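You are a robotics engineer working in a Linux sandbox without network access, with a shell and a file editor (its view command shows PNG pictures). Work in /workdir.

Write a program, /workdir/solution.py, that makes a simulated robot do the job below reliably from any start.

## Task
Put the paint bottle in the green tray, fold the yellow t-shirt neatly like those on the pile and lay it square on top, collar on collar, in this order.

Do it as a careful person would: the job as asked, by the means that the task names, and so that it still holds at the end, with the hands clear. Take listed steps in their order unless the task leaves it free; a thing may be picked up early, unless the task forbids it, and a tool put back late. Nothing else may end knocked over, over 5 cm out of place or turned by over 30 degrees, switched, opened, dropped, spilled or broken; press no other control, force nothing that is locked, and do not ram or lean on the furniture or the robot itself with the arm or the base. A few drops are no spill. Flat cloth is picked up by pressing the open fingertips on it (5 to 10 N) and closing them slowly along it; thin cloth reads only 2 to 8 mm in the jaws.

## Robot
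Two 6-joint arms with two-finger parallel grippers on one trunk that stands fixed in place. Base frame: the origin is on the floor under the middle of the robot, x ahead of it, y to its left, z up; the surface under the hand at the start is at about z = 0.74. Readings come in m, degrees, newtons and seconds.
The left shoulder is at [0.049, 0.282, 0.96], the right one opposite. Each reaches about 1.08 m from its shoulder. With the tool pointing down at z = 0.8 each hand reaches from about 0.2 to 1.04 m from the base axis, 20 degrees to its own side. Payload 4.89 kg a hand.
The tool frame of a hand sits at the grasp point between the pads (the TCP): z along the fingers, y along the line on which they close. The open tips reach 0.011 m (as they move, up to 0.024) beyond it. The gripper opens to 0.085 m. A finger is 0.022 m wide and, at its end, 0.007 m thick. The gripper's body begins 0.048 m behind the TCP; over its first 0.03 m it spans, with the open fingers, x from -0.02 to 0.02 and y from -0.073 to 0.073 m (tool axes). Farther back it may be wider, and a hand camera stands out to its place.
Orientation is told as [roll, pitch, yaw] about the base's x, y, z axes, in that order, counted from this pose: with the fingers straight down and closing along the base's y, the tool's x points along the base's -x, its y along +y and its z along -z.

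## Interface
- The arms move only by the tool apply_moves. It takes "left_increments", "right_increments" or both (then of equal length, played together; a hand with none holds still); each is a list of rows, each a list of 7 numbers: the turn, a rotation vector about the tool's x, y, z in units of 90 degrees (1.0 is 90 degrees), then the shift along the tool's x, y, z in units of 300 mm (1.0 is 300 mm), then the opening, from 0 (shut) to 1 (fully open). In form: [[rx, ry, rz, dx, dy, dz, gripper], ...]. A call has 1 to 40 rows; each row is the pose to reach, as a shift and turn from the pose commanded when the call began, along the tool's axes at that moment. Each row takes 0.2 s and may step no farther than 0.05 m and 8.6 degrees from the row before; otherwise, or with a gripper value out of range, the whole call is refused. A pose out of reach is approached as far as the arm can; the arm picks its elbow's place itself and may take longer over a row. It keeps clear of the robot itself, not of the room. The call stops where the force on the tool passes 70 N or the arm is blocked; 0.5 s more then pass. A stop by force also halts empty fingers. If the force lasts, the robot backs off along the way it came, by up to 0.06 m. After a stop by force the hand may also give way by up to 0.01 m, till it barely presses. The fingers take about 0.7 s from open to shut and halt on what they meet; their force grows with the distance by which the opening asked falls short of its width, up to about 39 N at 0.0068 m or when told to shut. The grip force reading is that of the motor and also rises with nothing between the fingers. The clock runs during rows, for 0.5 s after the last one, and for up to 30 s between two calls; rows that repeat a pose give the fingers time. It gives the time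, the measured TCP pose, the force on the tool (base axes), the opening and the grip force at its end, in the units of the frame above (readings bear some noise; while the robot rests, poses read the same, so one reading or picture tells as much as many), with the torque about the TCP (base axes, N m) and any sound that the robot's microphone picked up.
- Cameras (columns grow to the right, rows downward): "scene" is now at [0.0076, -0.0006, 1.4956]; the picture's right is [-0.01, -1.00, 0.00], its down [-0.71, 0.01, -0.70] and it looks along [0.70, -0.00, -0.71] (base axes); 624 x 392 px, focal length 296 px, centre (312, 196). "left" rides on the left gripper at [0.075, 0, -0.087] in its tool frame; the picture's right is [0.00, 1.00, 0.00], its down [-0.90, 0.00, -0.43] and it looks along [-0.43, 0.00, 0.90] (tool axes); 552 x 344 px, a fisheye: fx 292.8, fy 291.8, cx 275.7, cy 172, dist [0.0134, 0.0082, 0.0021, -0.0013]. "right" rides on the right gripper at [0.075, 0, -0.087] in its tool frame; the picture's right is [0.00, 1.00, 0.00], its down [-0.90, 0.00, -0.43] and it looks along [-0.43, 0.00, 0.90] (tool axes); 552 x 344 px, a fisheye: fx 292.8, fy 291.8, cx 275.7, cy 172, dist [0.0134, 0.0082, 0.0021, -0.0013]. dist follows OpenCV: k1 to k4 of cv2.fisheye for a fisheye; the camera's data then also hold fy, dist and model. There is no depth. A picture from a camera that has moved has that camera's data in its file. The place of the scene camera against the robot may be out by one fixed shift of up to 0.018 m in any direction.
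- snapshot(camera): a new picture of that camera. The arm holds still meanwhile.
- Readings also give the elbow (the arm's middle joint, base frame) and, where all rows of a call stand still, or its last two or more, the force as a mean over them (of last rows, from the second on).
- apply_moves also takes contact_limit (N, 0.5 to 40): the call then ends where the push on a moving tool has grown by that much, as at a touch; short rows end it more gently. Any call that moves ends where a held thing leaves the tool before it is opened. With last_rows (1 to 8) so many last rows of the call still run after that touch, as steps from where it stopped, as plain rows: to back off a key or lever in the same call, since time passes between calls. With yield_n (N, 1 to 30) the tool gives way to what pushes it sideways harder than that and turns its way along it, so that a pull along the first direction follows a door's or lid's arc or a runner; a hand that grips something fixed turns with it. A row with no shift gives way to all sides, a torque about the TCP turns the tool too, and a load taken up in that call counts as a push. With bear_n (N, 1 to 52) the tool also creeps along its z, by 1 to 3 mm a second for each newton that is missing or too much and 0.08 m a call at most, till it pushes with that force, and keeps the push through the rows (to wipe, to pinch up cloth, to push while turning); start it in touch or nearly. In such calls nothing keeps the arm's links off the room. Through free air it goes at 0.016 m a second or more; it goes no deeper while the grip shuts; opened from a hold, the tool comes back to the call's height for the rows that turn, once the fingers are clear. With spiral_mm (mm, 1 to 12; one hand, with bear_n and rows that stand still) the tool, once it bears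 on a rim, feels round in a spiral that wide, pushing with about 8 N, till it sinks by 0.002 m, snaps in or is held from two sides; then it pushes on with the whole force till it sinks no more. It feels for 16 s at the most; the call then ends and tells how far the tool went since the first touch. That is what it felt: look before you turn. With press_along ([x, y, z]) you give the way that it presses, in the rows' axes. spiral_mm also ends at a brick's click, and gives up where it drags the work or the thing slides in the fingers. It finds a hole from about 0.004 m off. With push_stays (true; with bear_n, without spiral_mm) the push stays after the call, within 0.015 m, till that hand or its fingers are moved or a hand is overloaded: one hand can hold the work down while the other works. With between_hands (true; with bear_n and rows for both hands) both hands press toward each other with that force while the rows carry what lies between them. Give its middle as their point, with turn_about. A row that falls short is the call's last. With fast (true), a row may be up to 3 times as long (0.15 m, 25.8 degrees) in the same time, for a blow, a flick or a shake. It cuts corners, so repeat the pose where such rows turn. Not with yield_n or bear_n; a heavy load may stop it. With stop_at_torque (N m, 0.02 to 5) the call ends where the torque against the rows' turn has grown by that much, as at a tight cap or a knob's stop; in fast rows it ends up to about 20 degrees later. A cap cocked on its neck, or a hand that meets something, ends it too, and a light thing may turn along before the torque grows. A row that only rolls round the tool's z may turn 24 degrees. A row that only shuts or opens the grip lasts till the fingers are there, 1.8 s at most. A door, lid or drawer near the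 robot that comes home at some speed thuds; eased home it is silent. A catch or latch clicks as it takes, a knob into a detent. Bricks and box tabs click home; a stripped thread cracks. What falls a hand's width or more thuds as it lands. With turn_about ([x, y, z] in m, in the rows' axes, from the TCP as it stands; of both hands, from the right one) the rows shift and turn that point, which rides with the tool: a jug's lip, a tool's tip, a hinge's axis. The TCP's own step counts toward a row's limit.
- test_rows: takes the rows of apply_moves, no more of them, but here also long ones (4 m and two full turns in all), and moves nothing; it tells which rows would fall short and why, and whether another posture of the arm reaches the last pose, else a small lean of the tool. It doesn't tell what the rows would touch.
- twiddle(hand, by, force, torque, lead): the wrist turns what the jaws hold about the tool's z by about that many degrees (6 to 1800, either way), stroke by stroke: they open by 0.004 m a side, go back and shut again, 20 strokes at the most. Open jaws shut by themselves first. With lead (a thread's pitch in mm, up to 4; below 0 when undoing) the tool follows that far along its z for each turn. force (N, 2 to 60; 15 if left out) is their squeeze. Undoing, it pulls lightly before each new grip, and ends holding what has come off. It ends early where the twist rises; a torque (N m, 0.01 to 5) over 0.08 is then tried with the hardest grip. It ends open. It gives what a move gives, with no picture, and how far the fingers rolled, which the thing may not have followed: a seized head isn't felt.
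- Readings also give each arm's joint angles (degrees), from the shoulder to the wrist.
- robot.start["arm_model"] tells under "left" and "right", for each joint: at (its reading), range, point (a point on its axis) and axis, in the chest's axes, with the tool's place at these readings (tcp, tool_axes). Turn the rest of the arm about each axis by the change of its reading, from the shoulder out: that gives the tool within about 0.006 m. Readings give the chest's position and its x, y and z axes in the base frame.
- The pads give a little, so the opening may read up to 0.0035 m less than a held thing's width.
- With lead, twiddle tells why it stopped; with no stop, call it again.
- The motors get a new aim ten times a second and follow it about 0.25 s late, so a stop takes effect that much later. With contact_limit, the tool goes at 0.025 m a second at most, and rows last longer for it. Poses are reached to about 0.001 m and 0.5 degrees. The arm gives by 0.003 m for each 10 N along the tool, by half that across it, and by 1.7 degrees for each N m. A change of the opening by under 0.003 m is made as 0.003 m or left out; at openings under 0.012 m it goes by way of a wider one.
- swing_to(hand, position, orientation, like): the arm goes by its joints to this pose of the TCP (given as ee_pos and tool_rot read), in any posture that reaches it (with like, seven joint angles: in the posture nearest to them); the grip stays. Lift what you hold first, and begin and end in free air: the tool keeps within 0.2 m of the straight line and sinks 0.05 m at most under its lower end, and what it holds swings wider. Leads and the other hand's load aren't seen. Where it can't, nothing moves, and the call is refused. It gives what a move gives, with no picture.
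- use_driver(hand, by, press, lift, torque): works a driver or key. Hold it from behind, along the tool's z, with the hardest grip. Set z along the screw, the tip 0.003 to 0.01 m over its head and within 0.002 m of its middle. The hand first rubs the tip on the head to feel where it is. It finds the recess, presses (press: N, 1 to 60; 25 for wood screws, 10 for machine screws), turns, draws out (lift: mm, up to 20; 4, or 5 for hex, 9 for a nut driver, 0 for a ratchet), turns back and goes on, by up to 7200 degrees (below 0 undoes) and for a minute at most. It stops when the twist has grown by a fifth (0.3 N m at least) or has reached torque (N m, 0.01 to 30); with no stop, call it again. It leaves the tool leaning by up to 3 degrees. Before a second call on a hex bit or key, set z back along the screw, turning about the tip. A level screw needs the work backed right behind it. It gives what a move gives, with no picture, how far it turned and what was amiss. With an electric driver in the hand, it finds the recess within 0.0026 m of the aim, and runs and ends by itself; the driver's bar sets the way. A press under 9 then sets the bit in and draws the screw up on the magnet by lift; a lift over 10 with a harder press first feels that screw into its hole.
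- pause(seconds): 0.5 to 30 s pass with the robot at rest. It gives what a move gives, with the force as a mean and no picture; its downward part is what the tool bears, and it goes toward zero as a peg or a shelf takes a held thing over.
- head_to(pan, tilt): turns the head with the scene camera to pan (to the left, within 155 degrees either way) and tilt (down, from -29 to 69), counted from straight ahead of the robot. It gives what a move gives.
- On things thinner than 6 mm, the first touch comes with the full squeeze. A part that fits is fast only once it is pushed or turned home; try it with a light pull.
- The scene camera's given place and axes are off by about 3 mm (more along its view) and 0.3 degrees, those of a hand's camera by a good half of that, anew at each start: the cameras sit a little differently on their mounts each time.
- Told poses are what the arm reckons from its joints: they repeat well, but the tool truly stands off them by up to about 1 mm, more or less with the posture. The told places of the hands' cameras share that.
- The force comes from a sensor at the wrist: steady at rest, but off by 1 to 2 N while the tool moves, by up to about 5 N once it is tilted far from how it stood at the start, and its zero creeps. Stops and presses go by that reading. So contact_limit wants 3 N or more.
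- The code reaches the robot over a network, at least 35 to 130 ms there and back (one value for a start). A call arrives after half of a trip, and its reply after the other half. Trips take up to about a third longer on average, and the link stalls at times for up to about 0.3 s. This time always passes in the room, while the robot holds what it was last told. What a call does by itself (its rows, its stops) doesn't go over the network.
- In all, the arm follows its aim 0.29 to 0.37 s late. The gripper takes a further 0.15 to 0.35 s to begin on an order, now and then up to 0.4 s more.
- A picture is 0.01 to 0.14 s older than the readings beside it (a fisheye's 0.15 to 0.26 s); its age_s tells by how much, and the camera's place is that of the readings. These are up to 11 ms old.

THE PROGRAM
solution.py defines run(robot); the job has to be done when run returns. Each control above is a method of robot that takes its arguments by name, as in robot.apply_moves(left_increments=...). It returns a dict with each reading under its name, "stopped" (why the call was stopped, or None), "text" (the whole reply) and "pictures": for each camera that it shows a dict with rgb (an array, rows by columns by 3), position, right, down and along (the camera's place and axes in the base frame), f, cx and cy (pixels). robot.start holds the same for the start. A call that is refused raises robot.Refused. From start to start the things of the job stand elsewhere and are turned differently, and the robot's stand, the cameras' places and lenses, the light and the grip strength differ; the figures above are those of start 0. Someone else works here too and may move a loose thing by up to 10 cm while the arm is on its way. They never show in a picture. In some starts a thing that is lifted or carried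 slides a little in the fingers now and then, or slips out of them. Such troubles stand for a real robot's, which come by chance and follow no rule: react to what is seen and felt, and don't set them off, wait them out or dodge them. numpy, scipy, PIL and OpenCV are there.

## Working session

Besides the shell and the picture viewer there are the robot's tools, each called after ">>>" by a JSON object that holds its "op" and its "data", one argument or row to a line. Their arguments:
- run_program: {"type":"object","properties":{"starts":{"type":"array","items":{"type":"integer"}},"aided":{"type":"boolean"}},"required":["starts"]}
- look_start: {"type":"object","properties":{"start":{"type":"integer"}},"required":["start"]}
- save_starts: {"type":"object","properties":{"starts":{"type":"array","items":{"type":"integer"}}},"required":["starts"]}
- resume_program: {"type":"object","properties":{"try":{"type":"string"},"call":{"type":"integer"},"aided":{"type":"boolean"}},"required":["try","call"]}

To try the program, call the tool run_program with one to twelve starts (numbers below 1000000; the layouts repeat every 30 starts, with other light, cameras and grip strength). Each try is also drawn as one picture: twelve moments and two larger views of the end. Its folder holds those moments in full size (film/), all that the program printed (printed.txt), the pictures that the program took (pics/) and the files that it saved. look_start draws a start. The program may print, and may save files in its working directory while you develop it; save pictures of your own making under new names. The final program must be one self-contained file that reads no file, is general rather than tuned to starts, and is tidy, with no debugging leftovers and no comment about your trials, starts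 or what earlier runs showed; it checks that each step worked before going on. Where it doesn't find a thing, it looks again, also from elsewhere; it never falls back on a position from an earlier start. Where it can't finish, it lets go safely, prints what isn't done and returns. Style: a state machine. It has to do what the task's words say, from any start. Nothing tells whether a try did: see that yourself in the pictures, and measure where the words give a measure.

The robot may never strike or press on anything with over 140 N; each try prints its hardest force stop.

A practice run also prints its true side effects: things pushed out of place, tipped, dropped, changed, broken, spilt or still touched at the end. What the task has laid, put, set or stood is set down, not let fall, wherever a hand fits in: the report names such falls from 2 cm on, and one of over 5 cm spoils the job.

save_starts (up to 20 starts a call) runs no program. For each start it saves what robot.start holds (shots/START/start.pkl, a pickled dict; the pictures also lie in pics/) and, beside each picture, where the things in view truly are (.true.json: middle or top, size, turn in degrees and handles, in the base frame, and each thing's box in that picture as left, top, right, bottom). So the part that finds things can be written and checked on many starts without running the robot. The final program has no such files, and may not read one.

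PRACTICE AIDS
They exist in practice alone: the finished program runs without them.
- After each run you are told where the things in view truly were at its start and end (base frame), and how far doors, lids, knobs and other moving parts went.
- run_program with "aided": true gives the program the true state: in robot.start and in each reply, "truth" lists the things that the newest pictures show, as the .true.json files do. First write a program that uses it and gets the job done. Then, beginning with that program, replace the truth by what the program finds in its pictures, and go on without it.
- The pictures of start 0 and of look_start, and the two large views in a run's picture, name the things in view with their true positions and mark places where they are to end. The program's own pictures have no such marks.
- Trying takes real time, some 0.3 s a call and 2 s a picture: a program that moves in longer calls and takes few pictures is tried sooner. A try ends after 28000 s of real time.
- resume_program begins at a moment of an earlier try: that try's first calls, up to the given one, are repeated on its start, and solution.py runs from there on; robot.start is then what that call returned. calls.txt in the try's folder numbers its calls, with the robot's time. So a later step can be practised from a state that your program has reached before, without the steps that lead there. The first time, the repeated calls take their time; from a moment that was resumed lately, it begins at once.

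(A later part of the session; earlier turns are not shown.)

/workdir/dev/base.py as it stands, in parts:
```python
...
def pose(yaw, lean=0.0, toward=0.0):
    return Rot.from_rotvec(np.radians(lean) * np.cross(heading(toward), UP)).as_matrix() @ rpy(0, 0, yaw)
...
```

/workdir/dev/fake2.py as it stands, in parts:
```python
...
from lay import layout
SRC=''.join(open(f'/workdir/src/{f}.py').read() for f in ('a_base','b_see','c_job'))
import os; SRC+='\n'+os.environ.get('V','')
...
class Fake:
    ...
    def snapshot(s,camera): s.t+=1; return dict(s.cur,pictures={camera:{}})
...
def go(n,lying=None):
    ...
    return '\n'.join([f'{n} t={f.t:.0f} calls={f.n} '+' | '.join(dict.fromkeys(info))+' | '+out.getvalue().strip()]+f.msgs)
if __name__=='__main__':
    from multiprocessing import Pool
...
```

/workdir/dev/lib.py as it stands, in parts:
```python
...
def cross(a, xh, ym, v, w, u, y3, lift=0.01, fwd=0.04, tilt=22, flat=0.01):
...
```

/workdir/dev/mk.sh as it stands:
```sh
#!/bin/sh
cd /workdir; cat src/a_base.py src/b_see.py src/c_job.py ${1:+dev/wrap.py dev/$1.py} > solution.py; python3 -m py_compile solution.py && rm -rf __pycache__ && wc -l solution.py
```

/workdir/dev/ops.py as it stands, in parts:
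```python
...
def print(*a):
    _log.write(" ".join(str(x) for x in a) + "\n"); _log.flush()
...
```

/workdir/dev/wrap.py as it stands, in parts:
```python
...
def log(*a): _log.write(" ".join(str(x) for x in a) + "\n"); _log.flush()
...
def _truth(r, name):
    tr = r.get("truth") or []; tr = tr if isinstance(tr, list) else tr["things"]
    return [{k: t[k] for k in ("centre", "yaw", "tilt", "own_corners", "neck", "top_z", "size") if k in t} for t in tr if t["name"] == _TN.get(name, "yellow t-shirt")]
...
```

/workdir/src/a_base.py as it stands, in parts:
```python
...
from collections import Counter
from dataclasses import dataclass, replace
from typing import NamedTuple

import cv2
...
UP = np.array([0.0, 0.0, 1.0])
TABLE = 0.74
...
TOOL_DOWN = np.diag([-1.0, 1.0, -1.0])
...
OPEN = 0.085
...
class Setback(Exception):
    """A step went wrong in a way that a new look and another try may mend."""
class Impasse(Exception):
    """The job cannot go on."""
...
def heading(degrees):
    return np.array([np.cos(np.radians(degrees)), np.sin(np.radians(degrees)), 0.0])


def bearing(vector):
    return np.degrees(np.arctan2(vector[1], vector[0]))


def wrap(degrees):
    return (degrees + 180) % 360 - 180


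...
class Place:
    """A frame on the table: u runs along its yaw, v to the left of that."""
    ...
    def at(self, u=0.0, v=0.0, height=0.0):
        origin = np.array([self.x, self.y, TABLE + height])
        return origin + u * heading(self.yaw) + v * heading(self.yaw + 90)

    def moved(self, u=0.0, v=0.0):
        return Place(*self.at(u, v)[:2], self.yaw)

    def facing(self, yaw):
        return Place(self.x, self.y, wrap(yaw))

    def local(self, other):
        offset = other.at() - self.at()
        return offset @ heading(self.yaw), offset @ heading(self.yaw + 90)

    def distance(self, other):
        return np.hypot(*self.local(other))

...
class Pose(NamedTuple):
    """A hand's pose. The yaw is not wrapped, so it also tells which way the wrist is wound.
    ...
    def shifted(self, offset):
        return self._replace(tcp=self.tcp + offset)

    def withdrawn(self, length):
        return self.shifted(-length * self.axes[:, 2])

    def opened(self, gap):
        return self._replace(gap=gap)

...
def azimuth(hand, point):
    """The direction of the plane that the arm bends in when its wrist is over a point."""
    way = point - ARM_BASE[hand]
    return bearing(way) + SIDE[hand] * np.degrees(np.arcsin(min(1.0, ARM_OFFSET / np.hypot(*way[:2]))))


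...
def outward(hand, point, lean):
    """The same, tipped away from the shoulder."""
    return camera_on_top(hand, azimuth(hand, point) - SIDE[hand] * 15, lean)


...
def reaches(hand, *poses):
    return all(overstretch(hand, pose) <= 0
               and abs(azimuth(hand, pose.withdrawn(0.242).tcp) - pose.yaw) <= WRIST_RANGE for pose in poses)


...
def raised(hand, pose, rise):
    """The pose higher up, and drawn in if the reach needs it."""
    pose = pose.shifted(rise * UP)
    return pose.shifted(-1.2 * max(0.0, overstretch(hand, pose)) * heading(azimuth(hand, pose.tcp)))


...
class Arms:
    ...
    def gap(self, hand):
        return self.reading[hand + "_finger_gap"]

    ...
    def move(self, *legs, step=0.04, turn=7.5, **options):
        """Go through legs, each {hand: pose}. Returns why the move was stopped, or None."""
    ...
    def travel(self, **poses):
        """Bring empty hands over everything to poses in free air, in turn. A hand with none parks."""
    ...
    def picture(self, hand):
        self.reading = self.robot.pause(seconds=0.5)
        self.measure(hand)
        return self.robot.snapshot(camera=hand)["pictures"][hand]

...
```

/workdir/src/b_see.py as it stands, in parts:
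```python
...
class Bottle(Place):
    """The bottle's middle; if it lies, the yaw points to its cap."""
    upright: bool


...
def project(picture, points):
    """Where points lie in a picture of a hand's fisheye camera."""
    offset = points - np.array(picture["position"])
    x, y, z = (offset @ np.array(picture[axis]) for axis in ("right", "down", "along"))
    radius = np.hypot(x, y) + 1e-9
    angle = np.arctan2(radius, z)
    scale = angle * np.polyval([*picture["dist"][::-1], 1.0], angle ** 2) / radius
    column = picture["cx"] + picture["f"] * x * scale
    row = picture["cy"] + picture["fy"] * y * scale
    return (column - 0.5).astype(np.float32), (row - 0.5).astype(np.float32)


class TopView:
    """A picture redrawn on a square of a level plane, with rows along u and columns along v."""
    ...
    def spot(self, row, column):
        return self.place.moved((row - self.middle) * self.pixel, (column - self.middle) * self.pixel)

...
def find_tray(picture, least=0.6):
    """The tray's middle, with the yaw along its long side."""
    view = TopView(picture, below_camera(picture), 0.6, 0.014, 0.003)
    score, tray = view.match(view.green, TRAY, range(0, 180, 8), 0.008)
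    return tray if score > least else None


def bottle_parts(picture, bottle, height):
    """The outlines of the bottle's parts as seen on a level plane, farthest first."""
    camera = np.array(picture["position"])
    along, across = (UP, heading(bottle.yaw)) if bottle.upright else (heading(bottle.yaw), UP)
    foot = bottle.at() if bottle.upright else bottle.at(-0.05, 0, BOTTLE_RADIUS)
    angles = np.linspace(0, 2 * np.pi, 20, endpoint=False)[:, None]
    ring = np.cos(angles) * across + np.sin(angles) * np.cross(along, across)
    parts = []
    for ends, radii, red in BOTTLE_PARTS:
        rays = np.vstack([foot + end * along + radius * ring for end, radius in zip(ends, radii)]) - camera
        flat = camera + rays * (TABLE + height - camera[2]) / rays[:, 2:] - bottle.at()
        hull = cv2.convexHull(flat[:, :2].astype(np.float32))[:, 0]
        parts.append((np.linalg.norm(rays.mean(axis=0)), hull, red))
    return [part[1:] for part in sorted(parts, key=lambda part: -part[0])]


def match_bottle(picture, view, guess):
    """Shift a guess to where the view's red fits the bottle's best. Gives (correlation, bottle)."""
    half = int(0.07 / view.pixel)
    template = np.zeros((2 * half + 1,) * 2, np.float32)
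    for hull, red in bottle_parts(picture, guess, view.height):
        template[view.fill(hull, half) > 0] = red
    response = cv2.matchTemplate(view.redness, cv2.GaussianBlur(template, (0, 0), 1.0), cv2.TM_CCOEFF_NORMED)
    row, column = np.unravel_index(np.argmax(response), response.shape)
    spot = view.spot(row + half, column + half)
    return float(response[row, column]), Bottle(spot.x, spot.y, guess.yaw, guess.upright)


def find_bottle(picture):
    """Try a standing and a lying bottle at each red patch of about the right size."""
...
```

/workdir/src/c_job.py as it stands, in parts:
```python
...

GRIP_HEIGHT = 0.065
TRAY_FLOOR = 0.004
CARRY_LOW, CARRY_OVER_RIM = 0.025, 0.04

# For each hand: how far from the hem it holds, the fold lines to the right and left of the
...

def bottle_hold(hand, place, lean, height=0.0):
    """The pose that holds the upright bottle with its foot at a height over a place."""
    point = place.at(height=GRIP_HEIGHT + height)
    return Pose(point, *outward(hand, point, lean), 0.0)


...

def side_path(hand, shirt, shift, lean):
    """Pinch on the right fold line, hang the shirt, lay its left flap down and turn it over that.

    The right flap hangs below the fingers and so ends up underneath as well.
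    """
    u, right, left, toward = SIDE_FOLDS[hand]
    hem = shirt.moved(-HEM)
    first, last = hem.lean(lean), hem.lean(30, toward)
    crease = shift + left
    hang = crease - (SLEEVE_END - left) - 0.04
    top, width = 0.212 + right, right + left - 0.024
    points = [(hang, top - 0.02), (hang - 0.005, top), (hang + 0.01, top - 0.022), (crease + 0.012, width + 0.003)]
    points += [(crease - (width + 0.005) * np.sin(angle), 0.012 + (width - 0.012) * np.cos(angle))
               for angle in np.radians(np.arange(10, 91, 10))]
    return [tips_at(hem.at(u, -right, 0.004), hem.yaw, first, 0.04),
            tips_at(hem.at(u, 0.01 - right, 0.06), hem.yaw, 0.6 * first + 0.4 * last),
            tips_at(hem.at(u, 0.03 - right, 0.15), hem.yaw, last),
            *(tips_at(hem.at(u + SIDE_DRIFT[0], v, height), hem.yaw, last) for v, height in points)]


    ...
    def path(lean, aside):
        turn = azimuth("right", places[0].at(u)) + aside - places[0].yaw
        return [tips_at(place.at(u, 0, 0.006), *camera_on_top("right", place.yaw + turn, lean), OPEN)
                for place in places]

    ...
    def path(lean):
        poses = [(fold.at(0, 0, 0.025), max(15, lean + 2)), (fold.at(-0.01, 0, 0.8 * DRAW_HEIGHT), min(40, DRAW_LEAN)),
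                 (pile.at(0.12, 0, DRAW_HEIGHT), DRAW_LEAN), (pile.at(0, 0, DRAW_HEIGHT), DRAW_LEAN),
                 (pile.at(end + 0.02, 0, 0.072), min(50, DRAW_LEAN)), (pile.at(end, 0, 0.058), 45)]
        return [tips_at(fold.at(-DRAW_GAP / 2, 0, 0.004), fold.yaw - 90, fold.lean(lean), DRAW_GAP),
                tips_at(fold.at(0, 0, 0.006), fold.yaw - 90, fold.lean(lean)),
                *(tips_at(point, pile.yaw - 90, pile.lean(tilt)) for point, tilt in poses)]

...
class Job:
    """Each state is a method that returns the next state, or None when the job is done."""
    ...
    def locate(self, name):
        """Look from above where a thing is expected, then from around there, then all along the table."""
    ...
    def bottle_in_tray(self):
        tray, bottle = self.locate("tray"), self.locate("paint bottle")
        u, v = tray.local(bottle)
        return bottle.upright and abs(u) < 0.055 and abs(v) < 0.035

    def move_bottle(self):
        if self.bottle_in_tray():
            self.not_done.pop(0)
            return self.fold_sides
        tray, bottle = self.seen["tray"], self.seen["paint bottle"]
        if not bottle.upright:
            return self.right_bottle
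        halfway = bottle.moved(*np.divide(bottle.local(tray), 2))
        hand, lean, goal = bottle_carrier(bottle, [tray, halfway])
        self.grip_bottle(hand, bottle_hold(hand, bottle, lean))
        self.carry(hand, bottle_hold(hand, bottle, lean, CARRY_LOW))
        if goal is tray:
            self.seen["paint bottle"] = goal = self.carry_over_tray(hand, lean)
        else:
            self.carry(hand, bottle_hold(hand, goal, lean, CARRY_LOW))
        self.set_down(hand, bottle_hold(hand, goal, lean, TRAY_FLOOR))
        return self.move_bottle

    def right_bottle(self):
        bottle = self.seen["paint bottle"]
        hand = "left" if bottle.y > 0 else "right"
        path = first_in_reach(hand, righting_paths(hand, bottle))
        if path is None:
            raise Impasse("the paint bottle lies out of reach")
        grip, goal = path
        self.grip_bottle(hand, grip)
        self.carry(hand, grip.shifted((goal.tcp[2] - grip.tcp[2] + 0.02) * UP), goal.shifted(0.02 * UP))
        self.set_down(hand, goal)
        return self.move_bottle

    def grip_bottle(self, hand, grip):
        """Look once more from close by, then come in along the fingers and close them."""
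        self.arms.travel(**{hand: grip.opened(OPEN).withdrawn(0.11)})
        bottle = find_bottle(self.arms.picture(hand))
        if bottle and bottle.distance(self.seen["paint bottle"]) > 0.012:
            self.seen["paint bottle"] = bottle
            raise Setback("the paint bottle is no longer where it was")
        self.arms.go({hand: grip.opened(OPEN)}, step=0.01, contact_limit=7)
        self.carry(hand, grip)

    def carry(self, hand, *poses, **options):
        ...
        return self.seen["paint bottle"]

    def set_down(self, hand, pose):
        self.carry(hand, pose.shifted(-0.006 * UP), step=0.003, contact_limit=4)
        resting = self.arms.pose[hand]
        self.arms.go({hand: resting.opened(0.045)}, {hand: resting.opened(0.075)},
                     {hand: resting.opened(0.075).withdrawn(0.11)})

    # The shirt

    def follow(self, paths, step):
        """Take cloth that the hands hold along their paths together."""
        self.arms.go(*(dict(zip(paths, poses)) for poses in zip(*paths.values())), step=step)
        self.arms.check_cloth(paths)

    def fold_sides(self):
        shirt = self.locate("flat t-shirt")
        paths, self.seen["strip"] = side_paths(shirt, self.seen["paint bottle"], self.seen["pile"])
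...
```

View /workdir/pics/o.png

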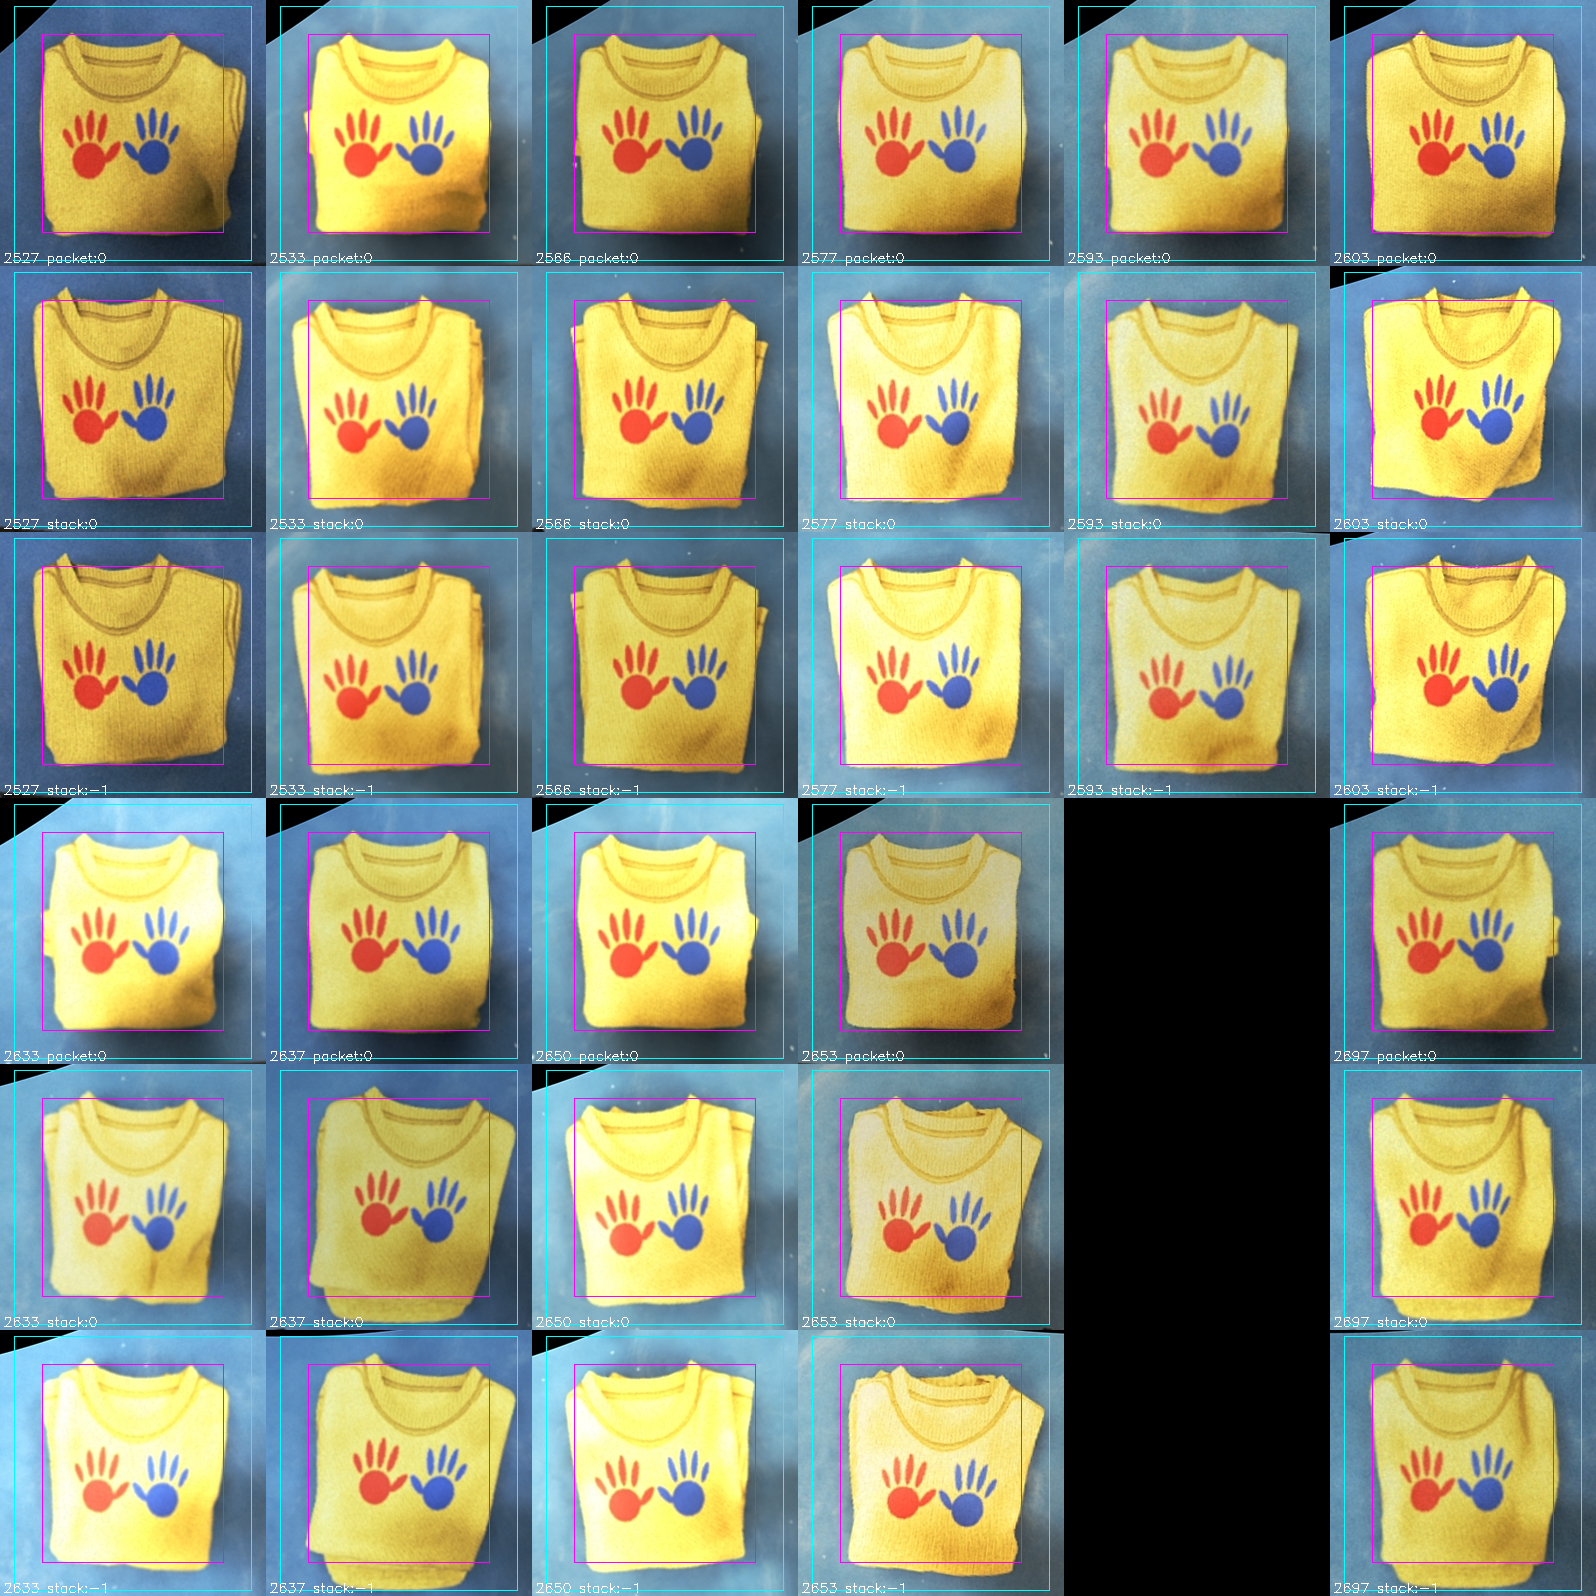

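```bash
cd /workdir; python3 - <<'E'
p='src/b_see.py'; s=open(p).read()
s=s.replace('''    """The bottle's middle; if it lies, the yaw points to its cap."""
    upright: bool
''','''    """The bottle's middle, and how high its foot is held. If it lies, the yaw points to its cap."""
    upright: bool = True
    rise: float = 0.0
''')
s=s.replace("foot = bottle.at() if bottle.upright","foot = bottle.at(height=bottle.rise) if bottle.upright")
s=s.replace("    return float(response[row, column]), Bottle(spot.x, spot.y, guess.yaw, guess.upright)","    return float(response[row, column]), replace(guess, x=spot.x, y=spot.y)")
s=s.rstrip('\n')+'''


def find_held_bottle(picture, tcp):
    """The bottle in the fingers, however far it has slid down in them."""
    height = tcp[2] - TABLE
    view = TopView(picture, Place(*tcp[:2], 0.0), 0.075, height, 0.001)
    score, bottle = max(match_bottle(picture, view, Bottle(*tcp[:2], 0.0, rise=height - grip))
                        for grip in np.arange(0.04, 0.09, 0.002))
    return bottle if score > 0.6 else None

'''
open(p,'w').write(s)
E
cat > dev/theld.py <<'E'
import sys,json,types,numpy as np
from PIL import Image
m=types.ModuleType('sol'); sys.modules['sol']=m; exec(''.join(open(f'/workdir/src/{f}.py').read() for f in ('a_base','b_see','c_job')),m.__dict__)
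def load(p):
    d=json.load(open(p.replace('.png','.json'))); d['rgb']=np.array(Image.open(p).convert('RGB')); return d
def tcp_of(d):
    y=np.array(d['right']); dn,al=np.array(d['down']),np.array(d['along']); x=-0.9*dn-0.43*al; z=-0.43*dn+0.9*al
    return np.array(d['position'])-0.075*x/np.linalg.norm(x)+0.087*z/np.linalg.norm(z)
if __name__=='__main__':
  for p in sys.argv[1:]:
    d=load(p); t=tcp_of(d); h=t[2]-.74; v=m.TopView(d,m.Place(*t[:2],0.),.075,h,.001)
    R=[m.match_bottle(d,v,m.Bottle(*t[:2],0.,rise=h-g)) for g in np.arange(.04,.1,.004)]; b=m.find_held_bottle(d,t)
    print(p[-30:],t.round(3),'grip',b and round(h-b.rise,3),' '.join('%.2f'%r[0] for r in R))
E
python3 dev/theld.py runs/023_start2686/pics/03[259]_left.png runs/023_start2566/pics/03[25]_left.png; ls runs/023_start2533/pics | grep png | head -14 | tr '\n' ' '; ls runs | grep 1504; grep -n "slip\|left the tool" runs/*_start1504/log.txt runs/*_start1504/printed.txt | cut -c1-400
```

```text
23_start2686/pics/032_left.png [0.833 0.187 0.845] grip 0.088 0.51 0.55 0.60 0.63 0.67 0.72 0.75 0.77 0.80 0.82 0.85 0.86 0.88 0.89 0.89
23_start2686/pics/035_left.png [0.881 0.32  0.846] grip 0.088 0.41 0.47 0.55 0.58 0.64 0.66 0.71 0.73 0.76 0.79 0.81 0.83 0.86 0.86 0.88
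23_start2686/pics/039_left.png [0.91  0.409 0.845] grip 0.088 0.38 0.46 0.51 0.58 0.63 0.66 0.69 0.71 0.75 0.75 0.78 0.80 0.83 0.83 0.86
23_start2566/pics/032_left.png [0.828 0.184 0.845] grip 0.072 0.74 0.77 0.81 0.84 0.87 0.90 0.93 0.94 0.94 0.94 0.92 0.90 0.89 0.88 0.87
23_start2566/pics/035_left.png [0.878 0.316 0.845] grip 0.074 0.71 0.76 0.79 0.83 0.87 0.89 0.92 0.93 0.94 0.95 0.95 0.93 0.92 0.91 0.89
000_left.png 000_right.png 000_scene.png 004_right.png 008_left.png 012_right.png 015_right.png 023_right.png 026_right.png 033_left.png 036_left.png 040_right.png 054_right.png 069_right.png 019_start1504
runs/019_start1504/log.txt:2:bottle t 6.1 stopped in row 4 (right hand): the held thing left the tool; the commanded pose is now the measured one | l [0.5502, 0.4501, 0.9998] [0.1, 0.1, -0.1] F[-0.6, 0.2, 0.3] gap 0.0509 f0.0 | r [0.8185, -0.2391, 0.8448] [-0.2, -25.1, 12.7] F[1.0, 0.8, -1.6] gap 0.0252 f26.0
```

```bash
cd /workdir; python3 - <<'E'
p='src/b_see.py'; s=open(p).read()
s=s[:s.index("\n\ndef find_held_bottle")]+"\n"
s=s.replace('''    """The bottle's middle, and how high its foot is held. If it lies, the yaw points to its cap."""
    upright: bool = True
    rise: float = 0.0
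''','''    """The bottle's middle; if it lies, the yaw points to its cap."""
    upright: bool
''').replace("bottle.at(height=bottle.rise)","bottle.at()")
open(p,'w').write(s)
p='src/c_job.py'; s=open(p).read()
s=s.replace("""GRIP_HEIGHT = 0.065
TRAY_FLOOR = 0.004
CARRY_LOW, CARRY_OVER_RIM = 0.025, 0.04
""","""# The bottle is carried high enough to clear the tray's rim even if it slides down in the fingers.
GRIP_HEIGHT, LYING_GRIP_HEIGHT, CARRY_HEIGHT = 0.05, 0.031, 0.06
""")
a=s.index("def bottle_hold"); b=s.index("def side_path(")
s=s[:a]+'''def bottle_hold(hand, place, lean, height=CARRY_HEIGHT):
    """The pose that holds the upright bottle with its foot at a height over a place."""
    point = place.at(height=GRIP_HEIGHT + height)
    return Pose(point, *outward(hand, point, lean), 0.0)


def bottle_grip(hand, bottle, lean):
    """The grip after which the hand, brought to the given lean, has the bottle upright."""
    if bottle.upright:
        return bottle_hold(hand, bottle, lean, 0.0)
    away = azimuth(hand, bottle.at())
    to_foot = away + wrap(bottle.yaw + 180 - away)
    return Pose(bottle.at(height=LYING_GRIP_HEIGHT), to_foot, (90 - lean) * heading(to_foot), 0.0)


def bottle_carrier(bottle, goals):
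    """The hand and lean that take the bottle to the first goal that can be reached, and that goal."""
    for goal, lean, hand in product(goals, (45, 55) if bottle.upright else (55, 65, 75), ("right", "left")):
        grip = bottle_grip(hand, bottle, lean)
        if reaches(hand, grip, grip.withdrawn(0.07), bottle_hold(hand, bottle, lean), bottle_hold(hand, goal, lean)):
            return hand, lean, goal
    raise Impasse("the paint bottle is out of reach")


'''+s[b:]
a=s.index("    def move_bottle"); b=s.index("    # The shirt\n")
s=s[:a]+'''    def move_bottle(self):
        if self.bottle_in_tray():
            self.not_done.pop(0)
            return self.fold_sides
        tray, bottle = self.seen["tray"], self.seen["paint bottle"]
        halfway = bottle.moved(*np.divide(bottle.local(tray), 2))
        hand, lean, goal = bottle_carrier(bottle, [tray, halfway, bottle])
        grip = bottle_grip(hand, bottle, lean)
        self.grip_bottle(hand, grip)
        self.carry(hand, raised(hand, grip, CARRY_HEIGHT))
        self.carry(hand, bottle_hold(hand, bottle, lean))
        if goal is tray:
            goal = self.carry_over_tray(hand, lean)
        else:
            self.carry_to(hand, goal, lean)
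        self.set_down(hand, bottle_hold(hand, goal, lean, -0.008))
        return self.move_bottle

    def grip_bottle(self, hand, grip):
        """Look once more from close by, then come in along the fingers and close them."""
        self.arms.travel(**{hand: raised(hand, grip.opened(0.07).withdrawn(0.11), 0.0)})
        bottle = find_bottle(self.arms.picture(hand))
        if bottle and bottle.distance(self.seen["paint bottle"]) > 0.012:
            self.seen["paint bottle"] = bottle
            raise Setback("the paint bottle is no longer where it was")
        self.arms.go({hand: grip.opened(0.07).withdrawn(0.07)}, {hand: grip.opened(0.07)}, step=0.01, contact_limit=7)
        self.carry(hand, grip)

    def carry(self, hand, pose):
        stopped = self.arms.move({hand: pose}, step=0.03)
        self.seen["paint bottle"] = Place(*self.arms.pose[hand].tcp[:2], 0.0)
        if stopped or not 0.033 < self.arms.gap(hand) < 0.045:
            raise Setback(stopped or "the paint bottle's body is not in the fingers")

    def carry_to(self, hand, goal, lean):
        """Go in short legs, and check the hold after each."""
        start = self.seen["paint bottle"]
        legs = int(start.distance(goal) / 0.15) + 1
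        for share in np.arange(1, legs + 1) / legs:
            self.carry(hand, bottle_hold(hand, start.moved(*share * np.array(start.local(goal))), lean))

    def carry_over_tray(self, hand, lean):
        """Stop short of the tray, see where it stands now, and go over it."""
        tray, bottle = self.seen["tray"], self.seen["paint bottle"]
        beside = tray.facing(bearing(bottle.at() - tray.at())).moved(min(0.14, tray.distance(bottle)))
        self.carry_to(hand, beside, lean)
        tray = self.seen["tray"] = find_tray(self.arms.picture(hand), least=0.35) or tray
        if not reaches(hand, bottle_hold(hand, tray, lean)):
            raise Setback("the tray is out of this hand's reach")
        self.carry_to(hand, tray, lean)
        return tray

    def set_down(self, hand, lowest):
        self.arms.move({hand: lowest}, step=0.004, contact_limit=4)
        resting = self.arms.pose[hand]
        self.arms.go({hand: resting.opened(0.045)}, {hand: resting.opened(0.07)},
                     {hand: resting.opened(0.07).withdrawn(0.07)})

'''+s[b:]
open(p,'w').write(s)
p='src/a_base.py'; s=open(p).read()
s=s.replace("from dataclasses import dataclass, replace\n","from dataclasses import dataclass, replace\nfrom itertools import product\n")
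open(p,'w').write(s)
E
dev/mk.sh; python3 dev/fake2.py $(seq 0 29) 2>&1 | cut -c1-170 | awk '{print}' | grep -v "^$" | sed 's/shift.*|/../' | tr '\n' ';'
cat > /tmp/cov.py <<'E'
import sys; sys.path.insert(0,'/workdir/dev')
from theld import *
for x in (.62,.7,.8,.9):
    out=[]
    for y in (-.3,-.15,0,.15,.3):
        ok=0
        for yaw in range(0,360,10):
            b=m.Bottle(x,y,yaw,False)
            try: m.bottle_carrier(b,[b]); ok+=1
            except m.Impasse: pass
        out.append(ok)
    print(x,out)
E
echo; python3 /tmp/cov.py
```

```text
847 solution.py
0 t=210 calls=56 B r45 | .. Done.;1 t=208 calls=56 B r45 | .. Done.;2 t=210 calls=56 B r45 | .. Done.;3 t=206 calls=54 B r45 | .. Done.;4 t=210 calls=56 B r45 | .. Done.;5 t=209 calls=56 B r45 | .. Done.;6 t=204 calls=54 B r45 | .. Done.;7 t=204 calls=54 B r45 | .. Done.;8 t=206 calls=55 B r45 | .. Done.;9 t=204 calls=54 B r45 | .. Done.;10 t=210 calls=56 B r45 | .. Done.;11 t=206 calls=54 B r45 | .. Done.;12 t=206 calls=55 B r45 | .. Done.;13 t=205 calls=54 B r45 | .. Done.;14 t=209 calls=56 B r45 | .. Done.;15 t=206 calls=55 B r45 | .. Done.;16 t=206 calls=55 B l45 | .. Done.;17 t=207 calls=55 B r45 | .. Done.;18 t=208 calls=56 B r45 | .. Done.;19 t=204 calls=55 B r45 | .. Done.;20 t=210 calls=56 B r45 | .. Done.;21 t=210 calls=56 B r45 | .. Done.;22 t=208 calls=55 B r45 | .. Done.;23 t=207 calls=55 B r45 | .. Done.;24 t=210 calls=56 B r45 | .. Done.;25 t=204 calls=54 B r45 | .. Done.;26 t=205 calls=54 B r45 | .. Done.;27 t=189 calls=55 B r45 | .. Done.;28 t=209 calls=56 B r45 | .. Done.;29 t=209 calls=55 B r45 | .. Done.;
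0.62 [33, 36, 36, 36, 33]
0.7 [33, 34, 36, 34, 33]
0.8 [33, 33, 33, 33, 33]
0.9 [27, 22, 21, 22, 27]
```

```bash
cd /workdir; cat > dev/v24.py <<'E'
CASE = {2701: ("topple", 0.45, 0), 2702: ("topple", 0.45, 90), 2703: ("topple", 0.5, 180), 2704: ("topple", 0.3, 300), 2705: ("topple", 1, 0), 2706: ("topple", 1, 100),
        2707: ("drop", 1, 0), 2708: ("drop", 1, 1), 2709: ("fling", 0.4, 0), 2710: ("fling", 0.15, 0)}
_cot = Job.carry_over_tray; DONE = []; AGAIN = []
def carry_over_tray(s, hand, lean):
    if START not in CASE or DONE: return _cot(s, hand, lean)
    DONE.append(1); kind, share, arg = CASE[START]; b, t = s.seen["paint bottle"], s.seen["tray"]; p = b.moved(*share * np.array(b.local(t)))
    if kind == "topple":
        p = p.facing(arg).moved(-0.02); s.carry_to(hand, p, lean); h = bottle_hold(hand, p, lean)
        R = Rotation.from_rotvec(np.radians(32) * np.cross(UP, heading(arg))).as_matrix() @ h.axes; f = R[:, 2]
        ln = np.degrees(np.arccos(-f[2])) * heading(bearing(f)); lv = Rotation.from_rotvec(np.radians(np.cross(UP, ln))).as_matrix() @ R @ TOOL_DOWN
        q = Pose(h.tcp, h.yaw + wrap(bearing(lv[:, 0]) - h.yaw), ln, 0.0); s.arms.move({hand: q}); q = q.shifted(-0.04 * UP); s.arms.move({hand: q})
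        s.arms.move({hand: q.opened(OPEN)}, {hand: q.opened(OPEN).withdrawn(0.1)})
    elif kind == "drop":
        s.carry_to(hand, p, lean); s.arms.move({hand: s.arms.pose[hand].opened(0.06)}); AGAIN.extend([1] * arg)
    else:
        e = b.moved(*(share + 0.25) * np.array(b.local(t)))
        s.arms.move({hand: bottle_hold(hand, p, lean)}, {hand: bottle_hold(hand, e, lean).opened(0.06)}, step=0.03)
    s.seen["paint bottle"] = Place(*s.arms.pose[hand].tcp[:2], 0.0)
    raise Setback("staged " + kind)
Job.carry_over_tray = carry_over_tray
_bit = Job.bottle_in_tray
def bottle_in_tray(s): return _bit(s) and not (AGAIN and AGAIN.pop())
Job.bottle_in_tray = bottle_in_tray
_c = Job.carry
def carry(s, hand, pose):
    try: _c(s, hand, pose)
    finally:
        if START in (2686, 1504): log("   T", _truth(s.arms.robot.snapshot(camera=hand), "paint bottle"))
Job.carry = carry
def fold_sides(s): s.locate("flat t-shirt"); s.not_done.clear()
Job.fold_sides = fold_sides
E
dev/mk.sh v24
```

```text
926 solution.py
```

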